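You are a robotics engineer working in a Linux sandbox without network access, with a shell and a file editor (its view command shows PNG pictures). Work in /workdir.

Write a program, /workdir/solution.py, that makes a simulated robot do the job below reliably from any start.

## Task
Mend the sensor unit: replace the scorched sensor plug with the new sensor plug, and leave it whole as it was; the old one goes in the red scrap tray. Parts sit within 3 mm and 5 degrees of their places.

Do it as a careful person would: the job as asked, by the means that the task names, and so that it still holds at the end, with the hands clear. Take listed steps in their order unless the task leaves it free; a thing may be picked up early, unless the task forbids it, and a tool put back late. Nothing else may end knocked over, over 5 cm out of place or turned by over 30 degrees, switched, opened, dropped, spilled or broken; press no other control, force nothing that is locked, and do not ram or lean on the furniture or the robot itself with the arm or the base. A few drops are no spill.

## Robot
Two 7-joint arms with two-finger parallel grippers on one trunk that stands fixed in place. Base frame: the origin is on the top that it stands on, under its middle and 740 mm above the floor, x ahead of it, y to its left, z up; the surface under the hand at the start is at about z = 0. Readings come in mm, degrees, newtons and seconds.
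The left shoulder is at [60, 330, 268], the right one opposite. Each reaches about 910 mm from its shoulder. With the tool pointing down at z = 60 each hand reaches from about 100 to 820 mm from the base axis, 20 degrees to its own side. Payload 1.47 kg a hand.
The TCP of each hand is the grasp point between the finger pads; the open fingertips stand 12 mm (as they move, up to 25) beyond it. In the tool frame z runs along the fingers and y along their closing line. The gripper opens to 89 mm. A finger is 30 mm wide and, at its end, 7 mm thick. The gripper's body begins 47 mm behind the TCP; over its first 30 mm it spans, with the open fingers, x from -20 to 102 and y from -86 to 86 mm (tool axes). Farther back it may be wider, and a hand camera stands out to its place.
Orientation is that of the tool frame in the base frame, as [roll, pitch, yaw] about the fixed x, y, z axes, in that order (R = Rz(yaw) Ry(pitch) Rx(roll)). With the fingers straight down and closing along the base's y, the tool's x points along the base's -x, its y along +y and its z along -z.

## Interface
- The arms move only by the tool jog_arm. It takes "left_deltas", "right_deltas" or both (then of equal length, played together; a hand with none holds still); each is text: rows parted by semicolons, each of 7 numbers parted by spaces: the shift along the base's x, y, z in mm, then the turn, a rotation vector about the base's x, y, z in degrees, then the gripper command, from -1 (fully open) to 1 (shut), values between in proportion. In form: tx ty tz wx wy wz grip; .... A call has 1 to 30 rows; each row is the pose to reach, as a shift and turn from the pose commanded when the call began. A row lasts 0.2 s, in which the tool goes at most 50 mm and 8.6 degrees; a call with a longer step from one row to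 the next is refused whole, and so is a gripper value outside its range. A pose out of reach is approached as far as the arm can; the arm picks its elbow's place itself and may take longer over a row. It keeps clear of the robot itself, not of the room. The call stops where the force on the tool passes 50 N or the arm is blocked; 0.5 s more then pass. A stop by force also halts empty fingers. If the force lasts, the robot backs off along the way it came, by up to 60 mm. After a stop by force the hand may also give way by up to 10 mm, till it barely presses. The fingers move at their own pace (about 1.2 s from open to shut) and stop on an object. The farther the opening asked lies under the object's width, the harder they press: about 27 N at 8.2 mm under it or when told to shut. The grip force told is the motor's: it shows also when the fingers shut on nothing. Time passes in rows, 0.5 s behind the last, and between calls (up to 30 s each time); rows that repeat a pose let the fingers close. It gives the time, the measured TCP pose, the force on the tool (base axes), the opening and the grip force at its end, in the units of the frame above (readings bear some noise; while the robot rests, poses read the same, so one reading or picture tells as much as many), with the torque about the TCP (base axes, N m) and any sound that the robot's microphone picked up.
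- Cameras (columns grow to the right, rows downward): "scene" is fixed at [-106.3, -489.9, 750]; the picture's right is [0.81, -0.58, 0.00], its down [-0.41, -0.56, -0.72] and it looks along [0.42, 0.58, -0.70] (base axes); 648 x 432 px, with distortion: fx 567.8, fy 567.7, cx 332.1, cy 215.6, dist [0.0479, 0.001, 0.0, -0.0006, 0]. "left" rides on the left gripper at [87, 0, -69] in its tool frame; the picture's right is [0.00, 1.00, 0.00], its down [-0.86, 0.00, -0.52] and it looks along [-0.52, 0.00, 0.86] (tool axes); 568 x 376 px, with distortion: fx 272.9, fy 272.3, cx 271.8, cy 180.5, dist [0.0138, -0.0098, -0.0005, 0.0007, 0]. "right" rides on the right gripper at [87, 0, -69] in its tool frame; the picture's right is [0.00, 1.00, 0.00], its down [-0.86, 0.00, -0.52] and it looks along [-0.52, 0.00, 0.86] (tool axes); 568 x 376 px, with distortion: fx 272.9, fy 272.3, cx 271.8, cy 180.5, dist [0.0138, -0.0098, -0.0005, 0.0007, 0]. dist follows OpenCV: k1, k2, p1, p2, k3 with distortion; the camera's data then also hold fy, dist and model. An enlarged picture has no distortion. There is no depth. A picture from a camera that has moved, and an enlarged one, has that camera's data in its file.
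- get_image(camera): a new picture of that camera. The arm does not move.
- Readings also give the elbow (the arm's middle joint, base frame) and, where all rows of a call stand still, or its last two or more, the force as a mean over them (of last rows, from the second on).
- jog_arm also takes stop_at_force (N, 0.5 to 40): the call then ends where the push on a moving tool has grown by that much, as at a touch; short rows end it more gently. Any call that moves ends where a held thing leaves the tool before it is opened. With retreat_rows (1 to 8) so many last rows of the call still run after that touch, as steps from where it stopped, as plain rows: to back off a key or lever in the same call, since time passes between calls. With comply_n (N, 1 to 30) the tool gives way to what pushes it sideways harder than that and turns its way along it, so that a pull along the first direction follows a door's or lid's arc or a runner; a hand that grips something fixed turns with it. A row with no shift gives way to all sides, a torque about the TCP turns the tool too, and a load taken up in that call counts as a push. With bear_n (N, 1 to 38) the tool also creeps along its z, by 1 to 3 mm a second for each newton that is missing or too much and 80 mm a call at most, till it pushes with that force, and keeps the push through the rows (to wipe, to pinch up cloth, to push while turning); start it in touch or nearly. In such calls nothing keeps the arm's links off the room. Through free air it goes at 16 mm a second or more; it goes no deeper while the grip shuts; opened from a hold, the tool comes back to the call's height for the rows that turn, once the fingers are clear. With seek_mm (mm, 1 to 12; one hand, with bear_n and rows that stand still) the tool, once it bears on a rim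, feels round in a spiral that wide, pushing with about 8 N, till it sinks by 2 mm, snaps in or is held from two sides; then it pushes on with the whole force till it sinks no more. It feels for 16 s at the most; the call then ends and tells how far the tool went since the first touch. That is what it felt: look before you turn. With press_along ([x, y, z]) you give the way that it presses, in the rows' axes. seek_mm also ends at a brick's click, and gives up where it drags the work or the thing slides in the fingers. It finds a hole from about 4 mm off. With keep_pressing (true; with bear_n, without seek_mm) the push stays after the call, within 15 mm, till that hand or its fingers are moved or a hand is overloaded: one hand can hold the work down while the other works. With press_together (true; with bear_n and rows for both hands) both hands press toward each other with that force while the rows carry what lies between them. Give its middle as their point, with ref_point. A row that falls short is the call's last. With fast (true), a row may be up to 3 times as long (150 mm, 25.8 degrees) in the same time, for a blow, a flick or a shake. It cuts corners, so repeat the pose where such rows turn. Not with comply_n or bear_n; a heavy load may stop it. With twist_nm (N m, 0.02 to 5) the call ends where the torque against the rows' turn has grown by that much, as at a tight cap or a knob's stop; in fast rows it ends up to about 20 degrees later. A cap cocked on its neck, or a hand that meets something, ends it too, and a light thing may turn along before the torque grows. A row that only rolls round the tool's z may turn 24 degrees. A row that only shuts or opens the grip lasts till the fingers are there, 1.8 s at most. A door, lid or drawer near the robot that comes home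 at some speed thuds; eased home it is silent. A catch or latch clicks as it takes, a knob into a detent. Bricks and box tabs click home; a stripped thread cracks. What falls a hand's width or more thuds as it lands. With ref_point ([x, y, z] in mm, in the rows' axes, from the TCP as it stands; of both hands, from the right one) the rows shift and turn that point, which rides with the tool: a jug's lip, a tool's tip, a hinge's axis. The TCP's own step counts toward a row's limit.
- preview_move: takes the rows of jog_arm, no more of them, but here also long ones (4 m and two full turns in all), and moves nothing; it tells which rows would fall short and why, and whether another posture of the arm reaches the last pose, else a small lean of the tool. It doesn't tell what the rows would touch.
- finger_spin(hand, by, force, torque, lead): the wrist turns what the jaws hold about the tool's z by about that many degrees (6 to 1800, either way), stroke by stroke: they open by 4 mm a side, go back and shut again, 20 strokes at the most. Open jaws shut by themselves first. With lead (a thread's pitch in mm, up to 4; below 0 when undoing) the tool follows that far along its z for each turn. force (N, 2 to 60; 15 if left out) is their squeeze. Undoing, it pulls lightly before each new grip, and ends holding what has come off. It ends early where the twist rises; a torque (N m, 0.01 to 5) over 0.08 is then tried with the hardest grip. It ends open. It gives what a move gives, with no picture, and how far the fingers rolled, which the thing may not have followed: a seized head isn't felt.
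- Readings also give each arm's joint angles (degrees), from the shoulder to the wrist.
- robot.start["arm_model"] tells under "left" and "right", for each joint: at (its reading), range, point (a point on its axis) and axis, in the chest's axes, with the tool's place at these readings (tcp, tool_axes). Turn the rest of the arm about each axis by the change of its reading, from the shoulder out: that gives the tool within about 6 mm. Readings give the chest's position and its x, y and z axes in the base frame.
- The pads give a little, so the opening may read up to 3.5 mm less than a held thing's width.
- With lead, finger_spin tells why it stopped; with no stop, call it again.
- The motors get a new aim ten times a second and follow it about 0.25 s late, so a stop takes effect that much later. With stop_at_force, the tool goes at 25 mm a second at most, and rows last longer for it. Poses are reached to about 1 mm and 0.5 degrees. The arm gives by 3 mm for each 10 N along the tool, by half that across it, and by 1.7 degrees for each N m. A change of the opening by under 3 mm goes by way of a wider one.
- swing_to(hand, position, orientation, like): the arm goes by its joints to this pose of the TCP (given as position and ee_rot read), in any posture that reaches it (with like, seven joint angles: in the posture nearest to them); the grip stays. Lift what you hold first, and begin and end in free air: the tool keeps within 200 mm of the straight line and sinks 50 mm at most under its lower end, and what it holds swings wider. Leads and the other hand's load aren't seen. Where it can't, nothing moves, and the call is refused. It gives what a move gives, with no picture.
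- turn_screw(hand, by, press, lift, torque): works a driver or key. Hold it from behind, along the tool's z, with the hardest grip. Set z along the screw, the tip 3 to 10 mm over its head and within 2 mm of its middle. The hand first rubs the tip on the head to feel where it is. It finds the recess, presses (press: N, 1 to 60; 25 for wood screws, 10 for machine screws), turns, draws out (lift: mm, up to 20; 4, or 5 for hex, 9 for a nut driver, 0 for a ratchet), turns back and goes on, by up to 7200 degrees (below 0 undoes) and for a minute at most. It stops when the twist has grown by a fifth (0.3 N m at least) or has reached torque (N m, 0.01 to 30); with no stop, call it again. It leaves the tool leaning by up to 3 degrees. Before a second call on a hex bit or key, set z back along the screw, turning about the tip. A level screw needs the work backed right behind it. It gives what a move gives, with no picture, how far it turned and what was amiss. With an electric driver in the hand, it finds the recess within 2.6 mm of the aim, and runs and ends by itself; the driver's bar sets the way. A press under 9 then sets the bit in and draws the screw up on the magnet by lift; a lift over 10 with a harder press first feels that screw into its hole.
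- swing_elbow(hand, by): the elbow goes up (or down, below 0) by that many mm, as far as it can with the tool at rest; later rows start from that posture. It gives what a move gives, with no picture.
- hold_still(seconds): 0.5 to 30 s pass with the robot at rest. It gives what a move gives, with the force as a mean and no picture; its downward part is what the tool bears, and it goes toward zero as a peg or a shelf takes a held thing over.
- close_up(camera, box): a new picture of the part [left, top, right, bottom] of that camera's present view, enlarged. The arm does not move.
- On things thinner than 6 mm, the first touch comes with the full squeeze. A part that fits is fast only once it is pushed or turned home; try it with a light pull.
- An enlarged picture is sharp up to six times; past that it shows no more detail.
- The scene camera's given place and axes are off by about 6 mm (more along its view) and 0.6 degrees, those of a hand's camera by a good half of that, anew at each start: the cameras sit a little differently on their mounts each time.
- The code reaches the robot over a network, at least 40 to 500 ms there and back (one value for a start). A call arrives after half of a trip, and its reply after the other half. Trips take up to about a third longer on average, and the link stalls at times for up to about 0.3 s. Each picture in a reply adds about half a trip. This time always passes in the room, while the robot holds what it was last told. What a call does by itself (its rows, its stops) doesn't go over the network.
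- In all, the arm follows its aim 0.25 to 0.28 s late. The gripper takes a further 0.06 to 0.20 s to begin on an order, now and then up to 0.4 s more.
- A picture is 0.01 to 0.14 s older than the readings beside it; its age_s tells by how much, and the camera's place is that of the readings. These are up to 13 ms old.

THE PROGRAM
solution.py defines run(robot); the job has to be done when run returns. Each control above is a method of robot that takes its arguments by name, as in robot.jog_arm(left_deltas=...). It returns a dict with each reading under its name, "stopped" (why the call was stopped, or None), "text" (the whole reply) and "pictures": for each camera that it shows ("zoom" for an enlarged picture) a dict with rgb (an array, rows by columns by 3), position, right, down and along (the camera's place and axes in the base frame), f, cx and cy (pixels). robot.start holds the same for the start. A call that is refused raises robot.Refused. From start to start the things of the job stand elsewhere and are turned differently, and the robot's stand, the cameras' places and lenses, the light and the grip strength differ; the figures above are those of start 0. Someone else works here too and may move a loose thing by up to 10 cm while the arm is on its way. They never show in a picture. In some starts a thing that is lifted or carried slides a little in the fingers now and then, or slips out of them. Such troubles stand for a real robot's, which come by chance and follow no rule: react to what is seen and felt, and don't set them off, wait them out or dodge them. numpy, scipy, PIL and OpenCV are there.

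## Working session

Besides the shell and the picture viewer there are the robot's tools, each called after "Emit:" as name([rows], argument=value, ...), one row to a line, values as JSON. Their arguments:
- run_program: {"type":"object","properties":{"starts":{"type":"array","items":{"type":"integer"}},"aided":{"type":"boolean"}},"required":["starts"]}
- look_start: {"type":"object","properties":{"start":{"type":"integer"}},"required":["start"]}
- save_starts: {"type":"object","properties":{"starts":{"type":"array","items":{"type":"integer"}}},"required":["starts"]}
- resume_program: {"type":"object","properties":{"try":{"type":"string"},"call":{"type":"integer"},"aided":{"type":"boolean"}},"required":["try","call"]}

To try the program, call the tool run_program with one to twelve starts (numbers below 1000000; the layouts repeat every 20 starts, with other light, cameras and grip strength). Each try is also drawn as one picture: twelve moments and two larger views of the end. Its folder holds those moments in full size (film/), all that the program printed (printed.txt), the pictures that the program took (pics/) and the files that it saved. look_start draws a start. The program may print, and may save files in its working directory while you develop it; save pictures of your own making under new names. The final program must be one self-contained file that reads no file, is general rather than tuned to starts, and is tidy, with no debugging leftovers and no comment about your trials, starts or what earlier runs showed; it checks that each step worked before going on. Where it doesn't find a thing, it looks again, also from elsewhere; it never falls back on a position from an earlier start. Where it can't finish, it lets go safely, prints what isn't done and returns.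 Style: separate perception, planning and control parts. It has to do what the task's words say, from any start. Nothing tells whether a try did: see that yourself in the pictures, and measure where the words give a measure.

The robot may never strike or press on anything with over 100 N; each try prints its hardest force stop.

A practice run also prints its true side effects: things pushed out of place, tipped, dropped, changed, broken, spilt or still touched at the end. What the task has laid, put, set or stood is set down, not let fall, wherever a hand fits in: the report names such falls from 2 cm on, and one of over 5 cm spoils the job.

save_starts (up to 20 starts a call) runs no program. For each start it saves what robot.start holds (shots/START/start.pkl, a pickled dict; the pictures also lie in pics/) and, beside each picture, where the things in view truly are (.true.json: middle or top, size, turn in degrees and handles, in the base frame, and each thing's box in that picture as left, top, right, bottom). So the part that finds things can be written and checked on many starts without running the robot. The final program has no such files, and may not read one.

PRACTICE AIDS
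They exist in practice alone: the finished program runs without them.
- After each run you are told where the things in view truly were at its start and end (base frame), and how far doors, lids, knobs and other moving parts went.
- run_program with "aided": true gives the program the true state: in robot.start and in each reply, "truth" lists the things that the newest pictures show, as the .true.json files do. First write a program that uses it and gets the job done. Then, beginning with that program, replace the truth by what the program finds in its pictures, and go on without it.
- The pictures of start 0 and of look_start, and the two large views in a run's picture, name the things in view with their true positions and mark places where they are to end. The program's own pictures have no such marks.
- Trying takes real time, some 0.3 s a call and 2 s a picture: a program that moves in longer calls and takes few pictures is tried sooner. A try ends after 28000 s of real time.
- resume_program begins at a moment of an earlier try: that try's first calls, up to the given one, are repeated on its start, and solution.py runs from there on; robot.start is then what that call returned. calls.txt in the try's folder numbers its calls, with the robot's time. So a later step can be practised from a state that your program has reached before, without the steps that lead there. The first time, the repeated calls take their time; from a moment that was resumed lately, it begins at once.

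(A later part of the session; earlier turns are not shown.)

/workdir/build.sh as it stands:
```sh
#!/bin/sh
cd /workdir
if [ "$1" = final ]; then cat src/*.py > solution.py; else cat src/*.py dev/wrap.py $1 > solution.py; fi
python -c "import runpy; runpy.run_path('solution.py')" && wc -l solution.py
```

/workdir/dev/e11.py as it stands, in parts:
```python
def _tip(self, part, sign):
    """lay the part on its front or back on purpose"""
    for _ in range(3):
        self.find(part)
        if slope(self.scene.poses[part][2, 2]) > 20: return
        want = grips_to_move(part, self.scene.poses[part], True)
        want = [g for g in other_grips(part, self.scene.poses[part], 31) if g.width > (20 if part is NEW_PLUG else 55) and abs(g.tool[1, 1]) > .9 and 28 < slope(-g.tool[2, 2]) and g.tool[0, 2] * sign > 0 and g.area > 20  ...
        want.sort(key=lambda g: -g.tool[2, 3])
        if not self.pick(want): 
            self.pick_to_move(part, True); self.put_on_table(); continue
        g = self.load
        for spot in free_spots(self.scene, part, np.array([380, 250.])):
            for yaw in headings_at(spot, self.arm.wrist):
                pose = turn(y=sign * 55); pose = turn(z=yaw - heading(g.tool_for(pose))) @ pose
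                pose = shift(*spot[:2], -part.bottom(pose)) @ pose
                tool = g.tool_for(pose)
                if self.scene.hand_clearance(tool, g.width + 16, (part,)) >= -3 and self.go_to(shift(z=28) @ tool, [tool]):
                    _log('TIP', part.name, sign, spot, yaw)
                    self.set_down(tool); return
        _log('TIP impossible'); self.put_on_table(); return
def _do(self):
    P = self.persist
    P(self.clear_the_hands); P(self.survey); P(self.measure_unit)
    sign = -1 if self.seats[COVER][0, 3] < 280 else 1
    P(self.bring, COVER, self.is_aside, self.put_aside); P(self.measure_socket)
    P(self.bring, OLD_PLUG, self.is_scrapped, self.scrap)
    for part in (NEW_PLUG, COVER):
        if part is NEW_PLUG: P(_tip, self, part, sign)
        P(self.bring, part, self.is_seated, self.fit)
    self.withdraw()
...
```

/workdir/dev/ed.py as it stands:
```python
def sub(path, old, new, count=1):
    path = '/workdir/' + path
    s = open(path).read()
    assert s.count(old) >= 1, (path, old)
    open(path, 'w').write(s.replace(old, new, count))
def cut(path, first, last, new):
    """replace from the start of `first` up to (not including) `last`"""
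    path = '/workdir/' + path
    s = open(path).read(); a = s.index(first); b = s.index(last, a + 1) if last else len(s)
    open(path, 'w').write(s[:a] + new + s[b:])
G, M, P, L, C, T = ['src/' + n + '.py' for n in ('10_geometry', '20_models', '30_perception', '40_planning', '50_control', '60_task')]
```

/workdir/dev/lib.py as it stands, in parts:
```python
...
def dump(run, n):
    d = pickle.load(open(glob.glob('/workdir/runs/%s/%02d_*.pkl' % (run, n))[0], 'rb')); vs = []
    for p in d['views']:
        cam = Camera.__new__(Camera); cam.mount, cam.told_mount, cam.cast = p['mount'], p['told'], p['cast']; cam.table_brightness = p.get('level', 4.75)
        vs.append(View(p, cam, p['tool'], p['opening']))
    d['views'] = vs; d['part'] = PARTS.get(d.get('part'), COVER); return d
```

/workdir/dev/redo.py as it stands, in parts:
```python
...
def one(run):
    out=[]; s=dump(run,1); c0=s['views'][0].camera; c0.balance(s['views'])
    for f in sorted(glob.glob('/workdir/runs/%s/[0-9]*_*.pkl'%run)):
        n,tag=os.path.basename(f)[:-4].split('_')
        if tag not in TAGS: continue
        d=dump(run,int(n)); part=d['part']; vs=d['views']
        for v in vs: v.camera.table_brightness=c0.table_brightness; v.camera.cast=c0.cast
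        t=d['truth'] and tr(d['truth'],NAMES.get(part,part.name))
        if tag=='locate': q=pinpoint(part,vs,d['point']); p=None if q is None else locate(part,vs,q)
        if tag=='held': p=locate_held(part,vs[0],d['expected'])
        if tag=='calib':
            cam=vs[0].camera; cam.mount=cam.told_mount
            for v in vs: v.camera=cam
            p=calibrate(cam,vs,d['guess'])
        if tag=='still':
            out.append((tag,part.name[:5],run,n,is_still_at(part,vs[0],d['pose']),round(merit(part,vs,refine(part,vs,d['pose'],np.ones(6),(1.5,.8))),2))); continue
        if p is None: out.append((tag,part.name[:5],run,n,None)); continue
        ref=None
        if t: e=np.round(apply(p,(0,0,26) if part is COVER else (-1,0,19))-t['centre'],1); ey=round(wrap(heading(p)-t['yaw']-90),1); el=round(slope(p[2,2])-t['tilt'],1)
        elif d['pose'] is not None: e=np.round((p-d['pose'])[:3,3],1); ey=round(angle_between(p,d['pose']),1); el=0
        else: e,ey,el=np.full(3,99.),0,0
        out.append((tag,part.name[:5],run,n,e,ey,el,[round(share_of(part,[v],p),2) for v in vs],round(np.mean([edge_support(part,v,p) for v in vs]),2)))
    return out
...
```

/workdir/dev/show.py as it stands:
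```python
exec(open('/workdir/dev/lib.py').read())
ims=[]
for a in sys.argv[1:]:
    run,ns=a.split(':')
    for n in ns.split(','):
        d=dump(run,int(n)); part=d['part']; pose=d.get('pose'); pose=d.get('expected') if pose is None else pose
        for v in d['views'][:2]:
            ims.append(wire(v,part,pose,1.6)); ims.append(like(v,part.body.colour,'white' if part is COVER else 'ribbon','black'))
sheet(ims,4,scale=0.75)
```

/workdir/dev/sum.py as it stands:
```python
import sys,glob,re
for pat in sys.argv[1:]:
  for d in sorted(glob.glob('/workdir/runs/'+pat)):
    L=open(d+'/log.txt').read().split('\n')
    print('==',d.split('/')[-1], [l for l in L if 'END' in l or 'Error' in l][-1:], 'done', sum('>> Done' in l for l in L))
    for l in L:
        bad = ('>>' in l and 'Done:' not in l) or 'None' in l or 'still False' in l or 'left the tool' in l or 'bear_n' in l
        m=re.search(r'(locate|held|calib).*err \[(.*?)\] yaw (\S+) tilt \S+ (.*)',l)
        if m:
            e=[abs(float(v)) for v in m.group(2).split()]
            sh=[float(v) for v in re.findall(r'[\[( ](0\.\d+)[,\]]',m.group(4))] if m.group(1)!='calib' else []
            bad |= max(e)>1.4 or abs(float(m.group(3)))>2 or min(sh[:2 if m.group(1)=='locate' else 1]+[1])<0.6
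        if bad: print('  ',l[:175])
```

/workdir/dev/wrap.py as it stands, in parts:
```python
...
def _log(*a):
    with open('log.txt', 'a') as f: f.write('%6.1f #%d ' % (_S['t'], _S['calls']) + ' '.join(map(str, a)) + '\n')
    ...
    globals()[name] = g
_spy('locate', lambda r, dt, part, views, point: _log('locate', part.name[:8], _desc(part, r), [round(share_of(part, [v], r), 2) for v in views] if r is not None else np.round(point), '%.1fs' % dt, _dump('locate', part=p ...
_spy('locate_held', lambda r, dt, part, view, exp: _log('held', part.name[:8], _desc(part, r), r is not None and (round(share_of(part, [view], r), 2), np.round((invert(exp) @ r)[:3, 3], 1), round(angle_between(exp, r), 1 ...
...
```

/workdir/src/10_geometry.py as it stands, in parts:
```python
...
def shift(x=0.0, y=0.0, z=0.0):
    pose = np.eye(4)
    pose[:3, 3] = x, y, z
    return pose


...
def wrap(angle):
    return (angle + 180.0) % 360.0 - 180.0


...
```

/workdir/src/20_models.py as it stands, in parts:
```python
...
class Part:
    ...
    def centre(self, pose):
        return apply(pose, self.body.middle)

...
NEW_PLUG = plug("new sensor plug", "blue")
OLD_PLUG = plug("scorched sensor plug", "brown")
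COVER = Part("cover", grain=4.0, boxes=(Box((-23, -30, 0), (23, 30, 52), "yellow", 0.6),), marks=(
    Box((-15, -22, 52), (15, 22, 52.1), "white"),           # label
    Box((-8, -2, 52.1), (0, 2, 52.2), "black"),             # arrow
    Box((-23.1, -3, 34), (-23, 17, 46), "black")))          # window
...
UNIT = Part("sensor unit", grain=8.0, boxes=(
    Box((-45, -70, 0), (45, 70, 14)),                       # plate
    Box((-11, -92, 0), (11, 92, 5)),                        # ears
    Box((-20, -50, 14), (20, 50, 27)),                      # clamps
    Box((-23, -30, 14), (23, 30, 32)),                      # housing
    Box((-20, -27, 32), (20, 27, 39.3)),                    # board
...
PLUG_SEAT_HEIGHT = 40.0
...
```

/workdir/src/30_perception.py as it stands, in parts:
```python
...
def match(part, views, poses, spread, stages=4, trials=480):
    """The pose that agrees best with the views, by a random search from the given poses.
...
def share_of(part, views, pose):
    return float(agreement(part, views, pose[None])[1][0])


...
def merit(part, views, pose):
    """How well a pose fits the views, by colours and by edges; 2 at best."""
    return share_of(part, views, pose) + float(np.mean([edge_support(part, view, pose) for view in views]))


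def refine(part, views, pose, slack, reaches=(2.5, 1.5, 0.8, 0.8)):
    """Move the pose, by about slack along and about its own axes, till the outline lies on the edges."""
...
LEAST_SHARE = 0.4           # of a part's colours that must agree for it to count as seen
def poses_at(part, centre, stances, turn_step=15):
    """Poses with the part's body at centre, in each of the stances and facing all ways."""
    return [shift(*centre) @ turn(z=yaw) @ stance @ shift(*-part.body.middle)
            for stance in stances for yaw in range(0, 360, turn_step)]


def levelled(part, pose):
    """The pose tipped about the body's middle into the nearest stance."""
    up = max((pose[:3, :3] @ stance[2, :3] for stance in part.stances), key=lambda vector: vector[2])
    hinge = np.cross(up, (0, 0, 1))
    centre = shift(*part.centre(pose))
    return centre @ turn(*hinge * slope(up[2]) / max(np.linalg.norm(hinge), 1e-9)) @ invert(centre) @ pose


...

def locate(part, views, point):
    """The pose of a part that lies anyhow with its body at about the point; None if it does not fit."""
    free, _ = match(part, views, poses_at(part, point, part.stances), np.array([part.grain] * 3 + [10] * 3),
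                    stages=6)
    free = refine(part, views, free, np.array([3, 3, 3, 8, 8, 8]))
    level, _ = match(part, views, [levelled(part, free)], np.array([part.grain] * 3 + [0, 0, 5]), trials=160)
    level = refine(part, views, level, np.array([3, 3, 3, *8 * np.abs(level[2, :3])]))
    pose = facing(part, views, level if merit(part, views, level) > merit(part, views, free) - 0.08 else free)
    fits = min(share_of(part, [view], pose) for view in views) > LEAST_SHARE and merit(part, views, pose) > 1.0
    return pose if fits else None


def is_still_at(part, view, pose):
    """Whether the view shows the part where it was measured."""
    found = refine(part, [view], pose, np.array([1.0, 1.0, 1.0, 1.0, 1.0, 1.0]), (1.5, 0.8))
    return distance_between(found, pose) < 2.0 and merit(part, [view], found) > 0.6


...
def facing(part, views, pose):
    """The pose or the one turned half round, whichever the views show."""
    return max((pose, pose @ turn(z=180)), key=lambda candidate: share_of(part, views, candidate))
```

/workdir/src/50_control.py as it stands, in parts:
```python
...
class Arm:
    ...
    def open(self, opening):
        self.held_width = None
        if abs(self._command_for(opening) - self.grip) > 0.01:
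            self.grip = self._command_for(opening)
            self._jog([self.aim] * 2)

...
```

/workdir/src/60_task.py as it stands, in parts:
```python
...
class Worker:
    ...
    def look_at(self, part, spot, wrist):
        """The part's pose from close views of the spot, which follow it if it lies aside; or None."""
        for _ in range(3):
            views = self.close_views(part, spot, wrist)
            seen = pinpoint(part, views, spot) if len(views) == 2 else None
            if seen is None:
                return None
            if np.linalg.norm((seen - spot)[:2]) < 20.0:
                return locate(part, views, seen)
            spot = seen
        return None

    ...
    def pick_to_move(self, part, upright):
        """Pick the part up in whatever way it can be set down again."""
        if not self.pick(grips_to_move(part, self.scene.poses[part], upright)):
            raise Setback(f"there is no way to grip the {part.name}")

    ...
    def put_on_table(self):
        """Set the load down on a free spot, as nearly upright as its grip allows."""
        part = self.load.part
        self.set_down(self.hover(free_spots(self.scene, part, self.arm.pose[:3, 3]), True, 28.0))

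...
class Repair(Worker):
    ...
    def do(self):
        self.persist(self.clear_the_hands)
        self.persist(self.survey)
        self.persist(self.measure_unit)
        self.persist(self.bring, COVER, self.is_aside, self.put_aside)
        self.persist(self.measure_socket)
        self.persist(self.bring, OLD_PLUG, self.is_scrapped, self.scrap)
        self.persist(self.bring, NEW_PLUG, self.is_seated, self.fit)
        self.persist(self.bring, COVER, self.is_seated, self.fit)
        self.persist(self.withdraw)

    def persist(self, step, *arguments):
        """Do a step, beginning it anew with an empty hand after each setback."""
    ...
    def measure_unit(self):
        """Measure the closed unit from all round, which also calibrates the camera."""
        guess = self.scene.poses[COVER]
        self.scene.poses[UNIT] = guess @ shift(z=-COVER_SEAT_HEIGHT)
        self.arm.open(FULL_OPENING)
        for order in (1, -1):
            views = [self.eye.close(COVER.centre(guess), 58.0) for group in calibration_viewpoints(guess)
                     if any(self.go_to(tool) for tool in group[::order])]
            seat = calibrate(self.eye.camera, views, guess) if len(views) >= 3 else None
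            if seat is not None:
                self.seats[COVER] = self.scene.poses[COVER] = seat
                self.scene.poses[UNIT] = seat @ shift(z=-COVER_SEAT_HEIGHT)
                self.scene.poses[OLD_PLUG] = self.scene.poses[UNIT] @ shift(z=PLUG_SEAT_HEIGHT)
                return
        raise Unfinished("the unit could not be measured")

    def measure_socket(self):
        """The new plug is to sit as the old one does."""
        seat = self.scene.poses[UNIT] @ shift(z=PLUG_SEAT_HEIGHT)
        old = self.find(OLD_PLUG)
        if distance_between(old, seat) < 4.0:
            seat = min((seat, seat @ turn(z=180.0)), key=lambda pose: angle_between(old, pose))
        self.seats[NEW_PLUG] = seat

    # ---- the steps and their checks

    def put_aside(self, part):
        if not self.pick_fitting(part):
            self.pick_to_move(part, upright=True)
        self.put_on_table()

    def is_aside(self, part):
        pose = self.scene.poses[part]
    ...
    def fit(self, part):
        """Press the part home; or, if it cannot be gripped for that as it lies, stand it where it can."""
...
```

Emit:
run_program(starts=[14,15,16,17], aided=true)

```text
start 14: the program ran to its end; ended at 408 s after 257 calls; force stops 0; side effects: none; picture: runs/022_start14/film.png
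truly, at the start (base frame, mm): new sensor plug middle [242.0, 161.0, 19.0], turned -52.0 degrees; unit cover middle [255.0, 10.0, 58.0], turned -90.0 degrees; red scrap tray top [265.0, -190.0, 3.0], turned -90.0 degrees; sensor unit leaflet middle [534.0, 22.0, 133.0], turned -95.0 degrees; red scrap tray middle [265.0, -190.0, 15.0], turned -90.0 degrees; sensor board middle [317.0, -373.0, 17.0], turned -91.0 degrees; sensor board middle [317.0, -447.0, 17.0], turned -87.0 degrees; board rest middle [275.0, -410.0, 6.0], turned -90.0 degrees
truly, at the end (base frame, mm): unit cover middle [255.0, 10.0, 58.0], turned -90.0 degrees; scorched sensor plug middle [266.0, -193.0, 23.0], turned -100.0 degrees; red scrap tray top [265.0, -190.0, 3.0], turned -90.0 degrees; sensor unit leaflet middle [534.0, 22.0, 133.0], turned -95.0 degrees; red scrap tray middle [265.0, -190.0, 15.0], turned -90.0 degrees; board carrier middle [250.0, -670.0, 31.0], turned -90.0 degrees; clamp bar middle [370.0, -670.0, 17.0], turned -90.0 degrees; sensor board middle [233.0, -447.0, 17.0], turned -93.0 degrees; bar rest middle [370.0, -670.0, 6.0], turned -90.0 degrees; sensor board middle [317.0, -447.0, 17.0], turned -87.0 degrees; board rest middle [275.0, -410.0, 6.0], turned -90.0 degrees; carrier leaflet middle [554.0, -670.0, 133.0], turned -90.0 degrees; sensor board middle [233.0, -373.0, 17.0], turned -88.0 degrees; sensor board middle [317.0, -373.0, 17.0], turned -91.0 degrees

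start 15: the program ran to its end; ended at 439 s after 262 calls; force stops 0; side effects: none; picture: runs/022_start15/film.png
truly, at the start (base frame, mm): new sensor plug middle [276.0, 188.0, 19.0], turned -142.0 degrees; unit cover middle [305.0, 10.0, 58.0], turned -90.0 degrees; red scrap tray top [315.0, -190.0, 3.0], turned -90.0 degrees; sensor unit leaflet middle [538.0, -73.0, 133.0], turned -82.0 degrees; red scrap tray middle [315.0, -190.0, 15.0], turned -90.0 degrees; sensor board middle [367.0, -373.0, 17.0], turned -91.0 degrees; board rest middle [325.0, -410.0, 6.0], turned -90.0 degrees; sensor board middle [367.0, -447.0, 17.0], turned -87.0 degrees
truly, at the end (base frame, mm): unit cover middle [305.0, 10.0, 58.0], turned -90.0 degrees; scorched sensor plug middle [317.0, -186.0, 23.0], turned -95.0 degrees; red scrap tray top [315.0, -190.0, 3.0], turned -90.0 degrees; sensor unit leaflet middle [538.0, -73.0, 133.0], turned -82.0 degrees; red scrap tray middle [315.0, -190.0, 15.0], turned -90.0 degrees; board carrier middle [300.0, -670.0, 31.0], turned -90.0 degrees; sensor board middle [283.0, -447.0, 17.0], turned -93.0 degrees; clamp bar middle [420.0, -670.0, 17.0], turned -90.0 degrees; sensor board middle [367.0, -447.0, 17.0], turned -87.0 degrees; bar rest middle [420.0, -670.0, 6.0], turned -90.0 degrees; board rest middle [325.0, -410.0, 6.0], turned -90.0 degrees; sensor board middle [283.0, -373.0, 17.0], turned -88.0 degrees; sensor board middle [367.0, -373.0, 17.0], turned -91.0 degrees

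start 16: the program ran to its end; ended at 549 s after 328 calls; force stops 0; side effects: none; picture: runs/022_start16/film.png
truly, at the start (base frame, mm): new sensor plug middle [217.0, 218.0, 19.0], turned 169.0 degrees; unit cover middle [205.0, -40.0, 58.0], turned -90.0 degrees; red scrap tray top [215.0, -240.0, 3.0], turned -90.0 degrees; sensor unit leaflet middle [420.0, -115.0, 133.0], turned -82.0 degrees; red scrap tray middle [215.0, -240.0, 15.0], turned -90.0 degrees; sensor board middle [267.0, -423.0, 17.0], turned -91.0 degrees; sensor board middle [183.0, -423.0, 17.0], turned -88.0 degrees; sensor board middle [267.0, -497.0, 17.0], turned -87.0 degrees; board rest middle [225.0, -460.0, 6.0], turned -90.0 degrees
truly, at the end (base frame, mm): unit cover middle [205.0, -40.0, 58.0], turned -90.0 degrees; scorched sensor plug middle [221.0, -240.0, 23.0], turned -92.0 degrees; red scrap tray top [215.0, -240.0, 3.0], turned -90.0 degrees; sensor unit leaflet middle [420.0, -115.0, 133.0], turned -82.0 degrees; red scrap tray middle [215.0, -240.0, 15.0], turned -90.0 degrees; sensor board middle [267.0, -497.0, 17.0], turned -87.0 degrees; sensor board middle [183.0, -497.0, 17.0], turned -93.0 degrees; board carrier middle [200.0, -720.0, 31.0], turned -90.0 degrees; clamp bar middle [320.0, -720.0, 17.0], turned -90.0 degrees; bar rest middle [320.0, -720.0, 6.0], turned -90.0 degrees; board rest middle [225.0, -460.0, 6.0], turned -90.0 degrees; carrier leaflet middle [504.0, -720.0, 133.0], turned -90.0 degrees; sensor board middle [267.0, -423.0, 17.0], turned -91.0 degrees; sensor board middle [183.0, -423.0, 17.0], turned -88.0 degrees

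start 17: the program ran to its end; ended at 408 s after 261 calls; force stops 0; side effects: none; picture: runs/022_start17/film.png
truly, at the start (base frame, mm): new sensor plug middle [132.0, 18.0, 19.0], turned -93.0 degrees; unit cover middle [255.0, 60.0, 58.0], turned -90.0 degrees; red scrap tray top [265.0, -140.0, 3.0], turned -90.0 degrees; sensor unit leaflet middle [468.0, 156.0, 133.0], turned -92.0 degrees; red scrap tray middle [265.0, -140.0, 15.0], turned -90.0 degrees; sensor board middle [317.0, -323.0, 17.0], turned -91.0 degrees; sensor board middle [233.0, -323.0, 17.0], turned -88.0 degrees; board rest middle [275.0, -360.0, 6.0], turned -90.0 degrees; sensor board middle [317.0, -397.0, 17.0], turned -87.0 degrees; sensor board middle [233.0, -397.0, 17.0], turned -93.0 degrees
truly, at the end (base frame, mm): unit cover middle [255.0, 60.0, 58.0], turned -90.0 degrees; scorched sensor plug middle [267.0, -144.0, 23.0], turned -78.0 degrees; red scrap tray top [265.0, -140.0, 3.0], turned -90.0 degrees; sensor unit leaflet middle [468.0, 156.0, 133.0], turned -92.0 degrees; red scrap tray middle [265.0, -140.0, 15.0], turned -90.0 degrees; board carrier middle [250.0, -620.0, 31.0], turned -90.0 degrees; clamp bar middle [370.0, -620.0, 17.0], turned -90.0 degrees; bar rest middle [370.0, -620.0, 6.0], turned -90.0 degrees; sensor board middle [233.0, -397.0, 17.0], turned -93.0 degrees; carrier leaflet middle [554.0, -620.0, 133.0], turned -90.0 degrees; sensor board middle [317.0, -397.0, 17.0], turned -87.0 degrees; board rest middle [275.0, -360.0, 6.0], turned -90.0 degrees
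```

```bash
cd /workdir && for d in runs/022_*; do echo == $d; sed -n '/Done: put the sc/,/Done: fit/p' $d/log.txt | grep -v "standing\|still True\|jog_arm {'stop_at_force': [36]\|preview\|bear_n" | cut -c1-150 ; done; python dev/sum.py '022_*' | grep -i "==\|short"
```

```text
== runs/022_start14
 171.8 #118 >> Done: put the scorched plug in the scrap tray.
 182.4 #126 locate new sens [242.6 161.6  19.1] hd 38.4 lean 0.0 | err [0.6 0.6 0.1] yaw 0 tilt 0 [0.97, 0.86] 2.0s 14
 192.4 #131 still False 0.56 15
 192.4 #131 >> Trying again: the new sensor plug is no longer where it was.
 204.3 #142 locate new sens [242.5 161.6  18.8] hd 37.5 lean 0.0 | err [ 0.5  0.6 -0.2] yaw -1 tilt 0 [0.95, 0.75] 2.4s 16
 219.8 #148 shut 24.2 24.1 [247.6 165.3  30.9] hd 37 tilt 30
 234.3 #153 TIP new sensor plug -1 [480. 340.   0.] 221.3639275316029
 251.7 #166 locate new sens [501.1 355.4   4.7] hd -144.0 lean 100.0 | err [ 0.1 -0.6 -0.3] yaw 1 tilt 100 [0.96, 0.92] 2.0s 17
 267.7 #173 shut 24.200000000000006 24.3 [503.7 356.6  29. ] hd -144 tilt 15
 296.1 #190 locate new sens [498.  360.8  19.3] hd 161.6 lean 0.0 | err [-0.  -0.2  0.3] yaw 1 tilt 0 [0.89, 0.97] 2.6s 19
 312.4 #197 shut 24 23.8 [497.7 360.9  32.3] hd 162 tilt 0
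 327.4 #204 held new sens [254.9   9.3  81.6] hd 0.1 lean 0.5 | err [-0.1  0.3 -0.4] yaw 0 tilt 0 (0.88, array([ 0. ,  0.2, -0.4]), 0.4) 21
 346.5 #219 locate new sens [253.8  10.3  59.5] hd 2.3 lean 0.0 | err [-0.2  0.3  0.5] yaw 2 tilt 0 [0.93, 0.73] 3.1s 22
 346.5 #219 >> Done: fit the new plug.
== runs/022_start15
 182.3 #116 >> Done: put the scorched plug in the scrap tray.
 194.9 #124 locate new sens [275.7 187.9  19.3] hd -51.5 lean 0.0 | err [-0.3 -0.1  0.3] yaw 1 tilt 0 [0.94, 0.92] 2.4s 14
 214.0 #131 shut 12.000000000000002 12.1 [276.8 187.   31.8] hd 38 tilt 0
 237.1 #148 locate new sens [279.  181.1  19.2] hd -50.4 lean 0.0 | err [-0.   0.1  0.2] yaw 1 tilt 0 [0.85, 0.92] 2.1s 16
 256.8 #155 shut 12.000000000000002 12.1 [279.8 180.2  31.6] hd 40 tilt 0
 279.6 #172 locate new sens [280.5 180.5  18.8] hd -48.7 lean 0.0 | err [ 0.5 -0.5 -0.2] yaw 0 tilt 0 [0.88, 0.9] 2.7s 18
 298.3 #179 shut 12.000000000000002 12.1 [279.7 180.2  32. ] hd 41 tilt 0
 321.6 #196 locate new sens [278.7 180.4  19.5] hd -46.1 lean 0.0 | err [-0.3 -0.6  0.5] yaw 1 tilt 0 [0.91, 0.87] 2.6s 20
 338.0 #203 shut 24 23.7 [279.8 179.5  31.6] hd 134 tilt 0
 345.4 #208 held new sens [304.4   9.1  81.3] hd 0.3 lean 0.6 | err [-0.6  0.1 -0.7] yaw 0 tilt 0 (0.92, array([ 0. , -0. , -0.9]), 0.5) 22
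 368.2 #224 locate new sens [303.8   9.8  57.9] hd 0.8 lean 0.0 | err [-0.2 -0.2 -1.1] yaw 1 tilt 0 [0.82, 0.86] 2.7s 23
 368.2 #224 >> Done: fit the new plug.
== runs/022_start16
 194.1 #123 >> Done: put the scorched plug in the scrap tray.
 206.7 #131 locate new sens [216.7 218.1  18.5] hd -100.0 lean 0.0 | err [-0.3  0.1 -0.5] yaw 1 tilt 0 [0.96, 0.95] 2.0s 15
 225.7 #138 shut 24.2 24.1 [216.3 212.1  30.8] hd 80 tilt 30
 233.7 #142 TIP new sensor plug -1 [320. 380.   0.] 121.48552705465873
 250.5 #155 locate new sens [308.9 402.    5.4] hd -64.1 lean 100.0 | err [-0.1 -0.   0.4] yaw -0 tilt 100 [0.89, 0.92] 2.2s 17
 268.7 #162 shut 24.200000000000006 24.0 [309.  404.4  31. ] hd -64 tilt 15
 298.9 #180    elbow [51.1, -67.0, -68.1, 153.5, -60.5, 78.7, 162.4] -> [-11.2, -24.8, -10.9, 159.1, -6.4, 45.6, 119.6] [-18.1, 325.3, 559.1] [339.2, 
 298.9 #180    swing_elbow {'hand': 'left', 'by': 300.0} [339.2, 440.4, 123.5] w 40.1 F [0.7, 0.0, -0.6] ['left hand out of reach, approached as far a
 298.9 #180 locate new sens [300.7 398.3  18.5] hd -119.1 lean 0.0 | err [-0.3 -0.7 -0.5] yaw -0 tilt 0 [0.91, 0.94] 2.7s 19
 320.0 #188 shut 24 24.0 [301.3 397.4  30.6] hd 61 tilt 0
 325.2 #191    jog_arm {} [278.2, 296.9, 93.1] w 0.1 F [0.0, -0.2, 0.9] ['stopped in row 10 (left hand): the held thing left the tool; the commanded p
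 325.2 #191 >> Trying again: the part slipped in the fingers.
 345.4 #210 locate new sens [295.2 374.7  19.2] hd -113.3 lean 0.0 | err [ 0.2 -0.3  0.2] yaw -0 tilt 0 [0.9, 0.84] 2.5s 21
 360.0 #217 shut 24 23.9 [294.9 372.9  32.4] hd 67 tilt 0
 370.0 #222 held new sens [203.  -40.5  80.6] hd -0.0 lean 0.6 | err [ 0.   0.5 -0.4] yaw -0 tilt 1 (0.95, array([-0. , -0.1, -0.4]), 0.6) 23
 390.4 #237 locate new sens [204.1 -39.7  58.7] hd -0.4 lean 0.0 | err [ 0.1  0.3 -0.3] yaw -0 tilt 0 [0.84, 0.96] 2.1s 24
 390.4 #237 >> Done: fit the new plug.
== runs/022_start17
 203.6 #138 >> Done: put the scorched plug in the scrap tray.
 214.8 #146 locate new sens [131.9  17.5  18.6] hd -3.4 lean 0.0 | err [-0.1 -0.5 -0.4] yaw -0 tilt 0 [0.75, 0.62] 1.9s 15
 232.2 #153 shut 24.2 24.0 [137.6  17.3  30.8] hd -3 tilt 30
 243.3 #159 TIP new sensor plug -1 [300. 240.   0.] 109.44395478041653
 260.0 #172 locate new sens [306.7 215.2   4.7] hd 103.1 lean 100.0 | err [ 0.7  0.2 -0.3] yaw 0 tilt 100 [0.95, 0.94] 2.5s 17
 274.2 #179 shut 24.200000000000006 24.1 [306.7 212.6  30.2] hd 103 tilt 15
 300.2 #196 locate new sens [299.8 222.6  19. ] hd 88.6 lean 0.0 | err [-0.2  0.6  0. ] yaw 1 tilt 0 [0.95, 0.78] 3.1s 19
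 314.4 #203 shut 24 23.7 [299.7 223.4  31.5] hd 89 tilt 0
 322.9 #208 held new sens [254.3  59.6  78.9] hd 0.3 lean 0.8 | err [ 0.3  0.6 -0.1] yaw 0 tilt 0 (0.91, array([-0. ,  0. , -2.6]), 0.6) 21
 342.7 #223 locate new sens [253.6  60.1  59.2] hd -0.6 lean 0.0 | err [-0.4  0.1  0.2] yaw -1 tilt 0 [0.88, 0.93] 2.2s 22
 342.7 #223 >> Done: fit the new plug.
== 022_start14 [' 407.9 #257 END real 508s previews 45 j3 -34.0 26.0 j7 -171.6 42.8'] done 4
== 022_start15 [' 438.9 #262 END real 521s previews 46 j3 -19.9 63.5 j7 -161.9 66.9'] done 4
== 022_start16 [' 549.3 #328 END real 639s previews 61 j3 -96.4 80.7 j7 -174.5 175.3'] done 4
== 022_start17 [' 408.0 #261 END real 516s previews 49 j3 -116.8 7.9 j7 -162.3 41.8'] done 4
```

```bash
cd /workdir && python dev/sum.py '022_*' | cut -c1-165 | grep -v "bear_n\|elbow"; grep -h "locate scor" runs/02[12]_*/log.txt | sed 's/.*err//' | cut -c1-60 | paste - - -; python dev/show.py 021_start6:7 022_start14:15
```

```text
== 022_start14 [' 407.9 #257 END real 508s previews 45 j3 -34.0 26.0 j7 -171.6 42.8'] done 4
    127.6 #88 standing scrap tr None False 8
    192.4 #131 still False 0.56 15
    192.4 #131 >> Trying again: the new sensor plug is no longer where it was.
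== 022_start15 [' 438.9 #262 END real 521s previews 46 j3 -19.9 63.5 j7 -161.9 66.9'] done 4
== 022_start16 [' 549.3 #328 END real 639s previews 61 j3 -96.4 80.7 j7 -174.5 175.3'] done 4
    325.2 #191    jog_arm {} [278.2, 296.9, 93.1] w 0.1 F [0.0, -0.2, 0.9] ['stopped in row 10 (left hand): the held thing left the tool; the commanded pose is now t
    325.2 #191 >> Trying again: the part slipped in the fingers.
    427.7 #255    jog_arm {} [308.6, 122.0, 186.8] w 0.0 F [-0.3, -0.6, 0.0] ['heard: thud', 'stopped in row 16 (left hand): the held thing left the tool; the comman
    427.7 #255 >> Trying again: the part slipped in the fingers.
== 022_start17 [' 408.0 #261 END real 516s previews 49 j3 -116.8 7.9 j7 -162.3 41.8'] done 4
    134.2 #87 locate scorched None [255.  60.  48.] 2.9s 7
    158.3 #108 standing scrap tr None False 9
 [ 0.1 -0.1 -0.4] yaw 0 tilt 0 [0.96, 0.95] 2.7s 6	 [-0.1 -0.   0.1] yaw -0 tilt 0 [0.95, 0.96] 2.3s 7	 [ 0.  -0.2  0.7] yaw 1 tilt 0 [0.87, 0.91] 2.1s 12
 [-0.2 -0.1  0.2] yaw 0 tilt 0 [0.93, 0.96] 2.8s 6	 [ 8.5  1.  -4.6] yaw -175 tilt 0 [0.8, 0.93] 2.7s 7	 [-0.2  0.1 -0.1] yaw -0 tilt 0 [0.95, 0.96] 2.2s 10
 [0.6 0.3 0.1] yaw 1 tilt 0 [0.91, 0.92] 2.0s 15	 [-0.   0.1 -0.4] yaw -1 tilt 0 [0.95, 0.94] 2.9s 6	 [-0.2  0.1 -0. ] yaw -1 tilt 0 [0.94, 0.95] 2.7s 7
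 [ 0.  -0.2  0. ] yaw -1 tilt 0 [0.87, 0.9] 2.0s 12	 [-0.  -0.1 -0.4] yaw 0 tilt 0 [0.98, 0.93] 2.7s 6	 [ 0.2 -0.  -0.4] yaw 0 tilt 0 [0.97, 0.95] 3.0s 7
 [ 0.2 -0.4  0.5] yaw -0 tilt 0 [0.8, 0.9] 2.1s 12	 [-0.1  0.4  0.1] yaw -0 tilt 0 [0.94, 0.95] 2.6s 6	 [-0.1  0.5 -0. ] yaw 1 tilt 0 [0.94, 0.91] 3.0s 7
 [ 0.6 -0.   0.6] yaw 1 tilt 0 [0.79, 0.9] 2.2s 12	 [-0.5  0.2  0.5] yaw 1 tilt 0 [0.96, 0.93] 2.9s 6	 [-0.2  0.3  0.2] yaw 1 tilt 0 [0.97, 0.93] 2.6s 7
 [ 0.7 -0.3  0.3] yaw 2 tilt 0 [0.84, 0.9] 2.2s 12	 [-0.1 -0.  -0.3] yaw 0 tilt 0 [0.97, 0.92] 2.6s 6	 [-0.2  0.  -0. ] yaw 1 tilt 0 [0.98, 0.92] 2.1s 7
 [ 0.3 -0.  -0.4] yaw 1 tilt 0 [0.91, 0.9] 2.0s 13	 [-0.3 -0.2  0.5] yaw -0 tilt 0 [0.87, 0.96] 2.7s 6	 134.2 #87 locate scorched None [255.  60.  48.] 2.9s 7
 [-0.6 -0.   0.4] yaw -1 tilt 0 [0.91, 0.96] 2.0s 8	 [0.  0.7 0.5] yaw 1 tilt 0 [0.83, 0.91] 2.1s 13	
```

View /workdir/tmp/a.png

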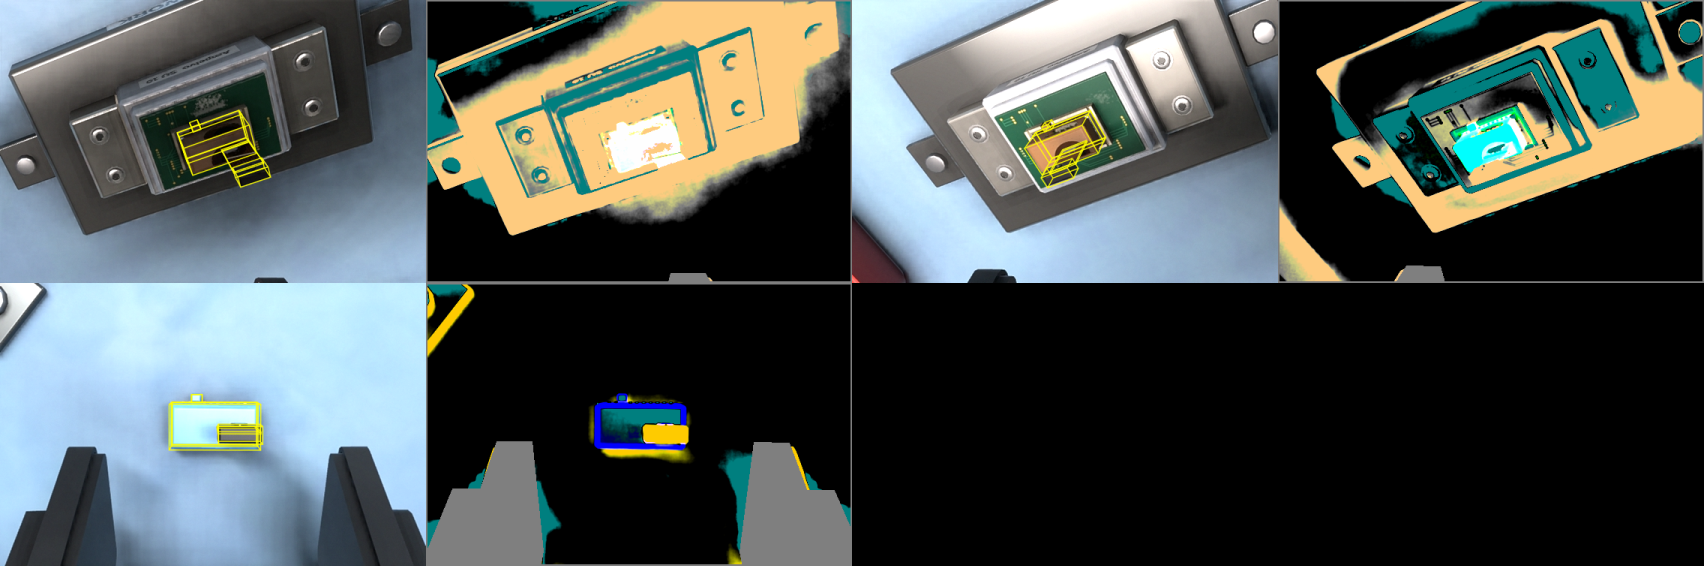

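```bash
cd /workdir && python - <<'E'
exec(open('/workdir/dev/ed.py').read())
cut(P, "def locate(part, views, point):", "def is_still_at", '''def locate(part, views, point, expected):
    """The pose of a part that lies anyhow with its body at about the point; None if it does not fit.

    Of poses that fit about equally well, the expected one is preferred, then one that rests level.
    """
    def refine_level(pose):
        return refine(part, views, pose, np.array([3, 3, 3, *8 * np.abs(pose[2, :3])]))

    steps = [part.grain] * 3
    free, _ = match(part, views, poses_at(part, point, part.stances), np.array(steps + [10, 10, 10]), stages=6)
    free = refine(part, views, free, np.array([3, 3, 3, 8, 8, 8]))
    level, _ = match(part, views, [levelled(part, free)], np.array(steps + [0, 0, 5]), trials=160)
    rivals = [(free, 0.0), (refine_level(level), 0.08)]
    if np.linalg.norm(part.centre(expected) - point) < 20.0:
        rivals.append((refine_level(levelled(part, expected)), 0.1))
    pose = facing(part, views, max(rivals, key=lambda rival: merit(part, views, rival[0]) + rival[1])[0])
    fits = min(share_of(part, [view], pose) for view in views) > LEAST_SHARE and merit(part, views, pose) > 1.0
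    return pose if fits else None


''')
sub(P, "key=lambda candidate: share_of(part, views, candidate))", "key=lambda candidate: merit(part, views, candidate))")
sub(T, "return locate(part, views, seen)", "return locate(part, views, seen, self.scene.poses[part])")
sub(T, "        self.persist(self.measure_socket)\n", "")
cut(T, "    def measure_socket(self):", "    # ---- the steps and their checks", "")
sub(T, """                self.scene.poses[OLD_PLUG] = self.scene.poses[UNIT] @ shift(z=PLUG_SEAT_HEIGHT)
""", """                self.seats[NEW_PLUG] = self.scene.poses[OLD_PLUG] = self.scene.poses[UNIT] @ shift(z=PLUG_SEAT_HEIGHT)
""")
sub('dev/wrap.py', "lambda r, dt, part, views, point: _log('locate'", "lambda r, dt, part, views, point, exp: _log('locate'")
sub('dev/wrap.py', "views=views, point=point, pose=r", "views=views, point=point, pose=r, expected=exp")
sub('dev/redo.py', "locate(part,vs,q)", "locate(part,vs,q,d.get('expected', dump(run,2)['pose']@shift(z=8) if part is OLD_PLUG else shift(z=900)))")
sub('dev/e11.py', "; P(self.measure_socket)", "")
sub('dev/e11.py', "    sign = -1 if self.seats[COVER][0, 3] < 280 else 1\n", "    sign = 1\n")
sub('dev/e11.py', "self.pick_to_move(part, True); self.put_on_table(); continue", "self.scene.cramped.append(self.scene.poses[part][:3, 3]); self.pick_to_move(part, True); self.put_on_table(); continue")
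E
./build.sh dev/e11.py; OMP_NUM_THREADS=1 timeout 575 python dev/redo.py locate '021_*' '022_*' '015_start1*'
```

```text
1707 solution.py
('locate', 'cover') 50 median [0.  0.  0.1 0.  0. ] p90 [0.51 0.41 0.4  0.6  0.  ] share min/med 0.86 0.95 supp 0.61
('locate', 'new s') 50 median [-0.1   0.1   0.15 -0.15  0.  ] p90 [0.6  0.6  0.8  1.   0.01] share min/med 0.62 0.865 supp 0.61
('locate', 'scorc') 33 median [0.   0.   0.1  0.25 0.  ] p90 [0.59 0.4  0.5  1.38 0.  ] share min/med 0.79 0.92 supp 0.41
     015_start1 07 None
     015_start1 13 [ 0.2  0.5 -1.3] 0.1 -6.3 [0.85, 0.85] 0.52
```

Emit:
run_program(starts=[19,10,7], aided=true)

```text
start 19: the program ran to its end; ended at 357 s after 232 calls; force stops 0; side effects: none; picture: runs/023_start19/film.png
truly, at the start (base frame, mm): new sensor plug middle [293.0, 200.0, 19.0], turned 152.0 degrees; unit cover middle [305.0, -40.0, 58.0], turned -90.0 degrees; red scrap tray top [315.0, -240.0, 3.0], turned -90.0 degrees; red scrap tray middle [315.0, -240.0, 15.0], turned -90.0 degrees; sensor unit leaflet middle [569.0, -103.0, 133.0], turned -88.0 degrees; sensor board middle [367.0, -423.0, 17.0], turned -91.0 degrees; sensor board middle [283.0, -423.0, 17.0], turned -88.0 degrees; board rest middle [325.0, -460.0, 6.0], turned -90.0 degrees; sensor board middle [367.0, -497.0, 17.0], turned -87.0 degrees
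truly, at the end (base frame, mm): unit cover middle [305.0, -40.0, 58.0], turned -90.0 degrees; scorched sensor plug middle [318.0, -243.0, 23.0], turned -98.0 degrees; red scrap tray top [315.0, -240.0, 3.0], turned -90.0 degrees; sensor unit leaflet middle [569.0, -103.0, 133.0], turned -88.0 degrees; red scrap tray middle [315.0, -240.0, 15.0], turned -90.0 degrees; sensor board middle [283.0, -497.0, 17.0], turned -93.0 degrees; board carrier middle [300.0, -720.0, 31.0], turned -90.0 degrees; sensor board middle [367.0, -497.0, 17.0], turned -87.0 degrees; sensor board middle [283.0, -423.0, 17.0], turned -88.0 degrees; board rest middle [325.0, -460.0, 6.0], turned -90.0 degrees; clamp bar middle [420.0, -720.0, 17.0], turned -90.0 degrees; sensor board middle [367.0, -423.0, 17.0], turned -91.0 degrees; bar rest middle [420.0, -720.0, 6.0], turned -90.0 degrees

start 10: the program ran to its end; ended at 489 s after 284 calls; force stops 0; side effects: none; picture: runs/023_start10/film.png
truly, at the start (base frame, mm): new sensor plug middle [263.0, 210.0, 19.0], turned 144.0 degrees; unit cover middle [255.0, 10.0, 58.0], turned -90.0 degrees; red scrap tray top [265.0, -190.0, 3.0], turned -90.0 degrees; sensor unit leaflet middle [515.0, -42.0, 133.0], turned -96.0 degrees; red scrap tray middle [265.0, -190.0, 15.0], turned -90.0 degrees; sensor board middle [317.0, -373.0, 17.0], turned -91.0 degrees; sensor board middle [233.0, -373.0, 17.0], turned -88.0 degrees; board rest middle [275.0, -410.0, 6.0], turned -90.0 degrees; sensor board middle [317.0, -447.0, 17.0], turned -87.0 degrees
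truly, at the end (base frame, mm): unit cover middle [255.0, 10.0, 58.0], turned -90.0 degrees; scorched sensor plug middle [267.0, -192.0, 23.0], turned -99.0 degrees; red scrap tray top [265.0, -190.0, 3.0], turned -90.0 degrees; red scrap tray middle [265.0, -190.0, 15.0], turned -90.0 degrees; sensor unit leaflet middle [515.0, -42.0, 133.0], turned -96.0 degrees; board carrier middle [250.0, -670.0, 31.0], turned -90.0 degrees; clamp bar middle [370.0, -670.0, 17.0], turned -90.0 degrees; sensor board middle [233.0, -447.0, 17.0], turned -93.0 degrees; sensor board middle [317.0, -447.0, 17.0], turned -87.0 degrees; bar rest middle [370.0, -670.0, 6.0], turned -90.0 degrees; sensor board middle [233.0, -373.0, 17.0], turned -88.0 degrees; board rest middle [275.0, -410.0, 6.0], turned -90.0 degrees; sensor board middle [317.0, -373.0, 17.0], turned -91.0 degrees; carrier leaflet middle [554.0, -670.0, 133.0], turned -90.0 degrees

start 7: the program ran to its end; ended at 409 s after 264 calls; force stops 0; side effects: none; picture: runs/023_start7/film.png
truly, at the start (base frame, mm): new sensor plug middle [251.0, 166.0, 19.0], turned -115.0 degrees; unit cover middle [205.0, 10.0, 58.0], turned -90.0 degrees; red scrap tray top [215.0, -190.0, 3.0], turned -90.0 degrees; sensor unit leaflet middle [437.0, 144.0, 133.0], turned -76.0 degrees; red scrap tray middle [215.0, -190.0, 15.0], turned -90.0 degrees; sensor board middle [267.0, -373.0, 17.0], turned -91.0 degrees; sensor board middle [183.0, -373.0, 17.0], turned -88.0 degrees; board rest middle [225.0, -410.0, 6.0], turned -90.0 degrees; sensor board middle [267.0, -447.0, 17.0], turned -87.0 degrees
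truly, at the end (base frame, mm): new sensor plug middle [204.0, 10.0, 59.0], turned -90.0 degrees; unit cover middle [205.0, 10.0, 58.0], turned -90.0 degrees; scorched sensor plug middle [217.0, -193.0, 23.0], turned -99.0 degrees; red scrap tray top [215.0, -190.0, 3.0], turned -90.0 degrees; sensor unit leaflet middle [437.0, 144.0, 133.0], turned -76.0 degrees; red scrap tray middle [215.0, -190.0, 15.0], turned -90.0 degrees; board carrier middle [200.0, -670.0, 31.0], turned -90.0 degrees; clamp bar middle [320.0, -670.0, 17.0], turned -90.0 degrees; bar rest middle [320.0, -670.0, 6.0], turned -90.0 degrees; carrier leaflet middle [504.0, -670.0, 133.0], turned -90.0 degrees; sensor board middle [267.0, -447.0, 17.0], turned -87.0 degrees; sensor board middle [183.0, -447.0, 17.0], turned -93.0 degrees; board rest middle [225.0, -410.0, 6.0], turned -90.0 degrees; sensor board middle [267.0, -373.0, 17.0], turned -91.0 degrees; sensor board middle [183.0, -373.0, 17.0], turned -88.0 degrees
```

```bash
cd /workdir && for d in runs/023_*; do echo == $d; sed -n '/TIP/,/Done: fit/p' $d/log.txt | grep "locate\|shut\|>>" | cut -c1-110 ; done; python dev/sum.py '023_*' | cut -c1-150 | grep -v "bear_n\|elbow\|left the tool"
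```

```text
== runs/023_start10
 252.2 #148 locate new sens [259.2 161.7   7.7] hd 175.5 lean 90.0 | err [ 0.2 -0.3  0.7] yaw -1 tilt 90 [0.86
 271.2 #155 shut 24.200000000000006 24.0 [258.9 161.2  28.2] hd -4 tilt 5
 302.4 #176 locate new sens [258.2 182.4  19.5] hd -75.1 lean 0.0 | err [ 0.2 -0.6  0.5] yaw 1 tilt 0 [0.95, 0
 318.2 #183 shut 24 23.9 [258.3 181.3  31. ] hd 105 tilt 0
 320.3 #186 >> Trying again: there is no way to bring the new sensor plug to its seat.
 352.9 #210 locate new sens [259.6 179.3  19.1] hd 31.7 lean 0.0 | err [0.6 0.3 0.1] yaw -0 tilt 0 [0.94, 0.92
 370.0 #217 shut 24 24.2 [260.8 179.8  31.1] hd 32 tilt 0
 405.4 #238 locate new sens [254.1   9.9  59.2] hd 0.4 lean 0.0 | err [ 0.1 -0.1  0.2] yaw 0 tilt 0 [0.94, 0.6
 405.4 #238 >> Done: fit the new plug.
== runs/023_start19
 209.2 #141 locate new sens [359.4 232.8   7.2] hd -160.0 lean 90.0 | err [ 0.4 -0.2  0.2] yaw 0 tilt 90 [0.94
 229.2 #149 shut 24.200000000000003 24.1 [359.5 232.6  29. ] hd 20 tilt 10
 252.1 #166 locate new sens [362.4 242.9  19.1] hd -129.9 lean 0.0 | err [-0.6 -0.1  0.1] yaw 1 tilt 0 [0.98, 
 264.2 #173 shut 24 23.7 [361.5 241.6  31.9] hd 50 tilt 0
 293.1 #194 locate new sens [304.4 -40.3  59. ] hd -0.1 lean 0.0 | err [ 0.4 -0.3 -0. ] yaw -0 tilt 0 [0.75, 0
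 293.1 #194 >> Done: fit the new plug.
== runs/023_start7
 256.2 #163 locate new sens [320.  -41.2  19.1] hd 64.8 lean 0.0 | err [-0.  -0.2  0.1] yaw -0 tilt 0 [0.95, 0
 275.6 #171 shut 24 23.7 [320.1 -40.8  32.7] hd 65 tilt 0
 304.5 #192 locate new sens [204.1   9.9  59. ] hd -0.0 lean 0.0 | err [ 0.1 -0.1  0. ] yaw -0 tilt 0 [0.8, 0.
 304.5 #192 >> Done: fit the new plug.
== 023_start10 [' 489.1 #284 END real 509s previews 68 j3 -37.1 151.0 j7 -153.5 175.4'] done 4
    130.3 #78 standing scrap tr None False 7
    320.3 #186 >> Trying again: there is no way to bring the new sensor plug to its seat.
== 023_start19 [' 356.5 #232 END real 394s previews 40 j3 -40.1 30.3 j7 -175.2 124.3'] done 4
    111.4 #77 standing scrap tr None False 7
== 023_start7 [' 409.0 #264 END real 447s previews 46 j3 -20.1 167.7 j7 -161.7 160.1'] done 4
    113.5 #77 standing scrap tr None False 7
    337.0 #212 >> Trying again: the part slipped in the fingers.
```

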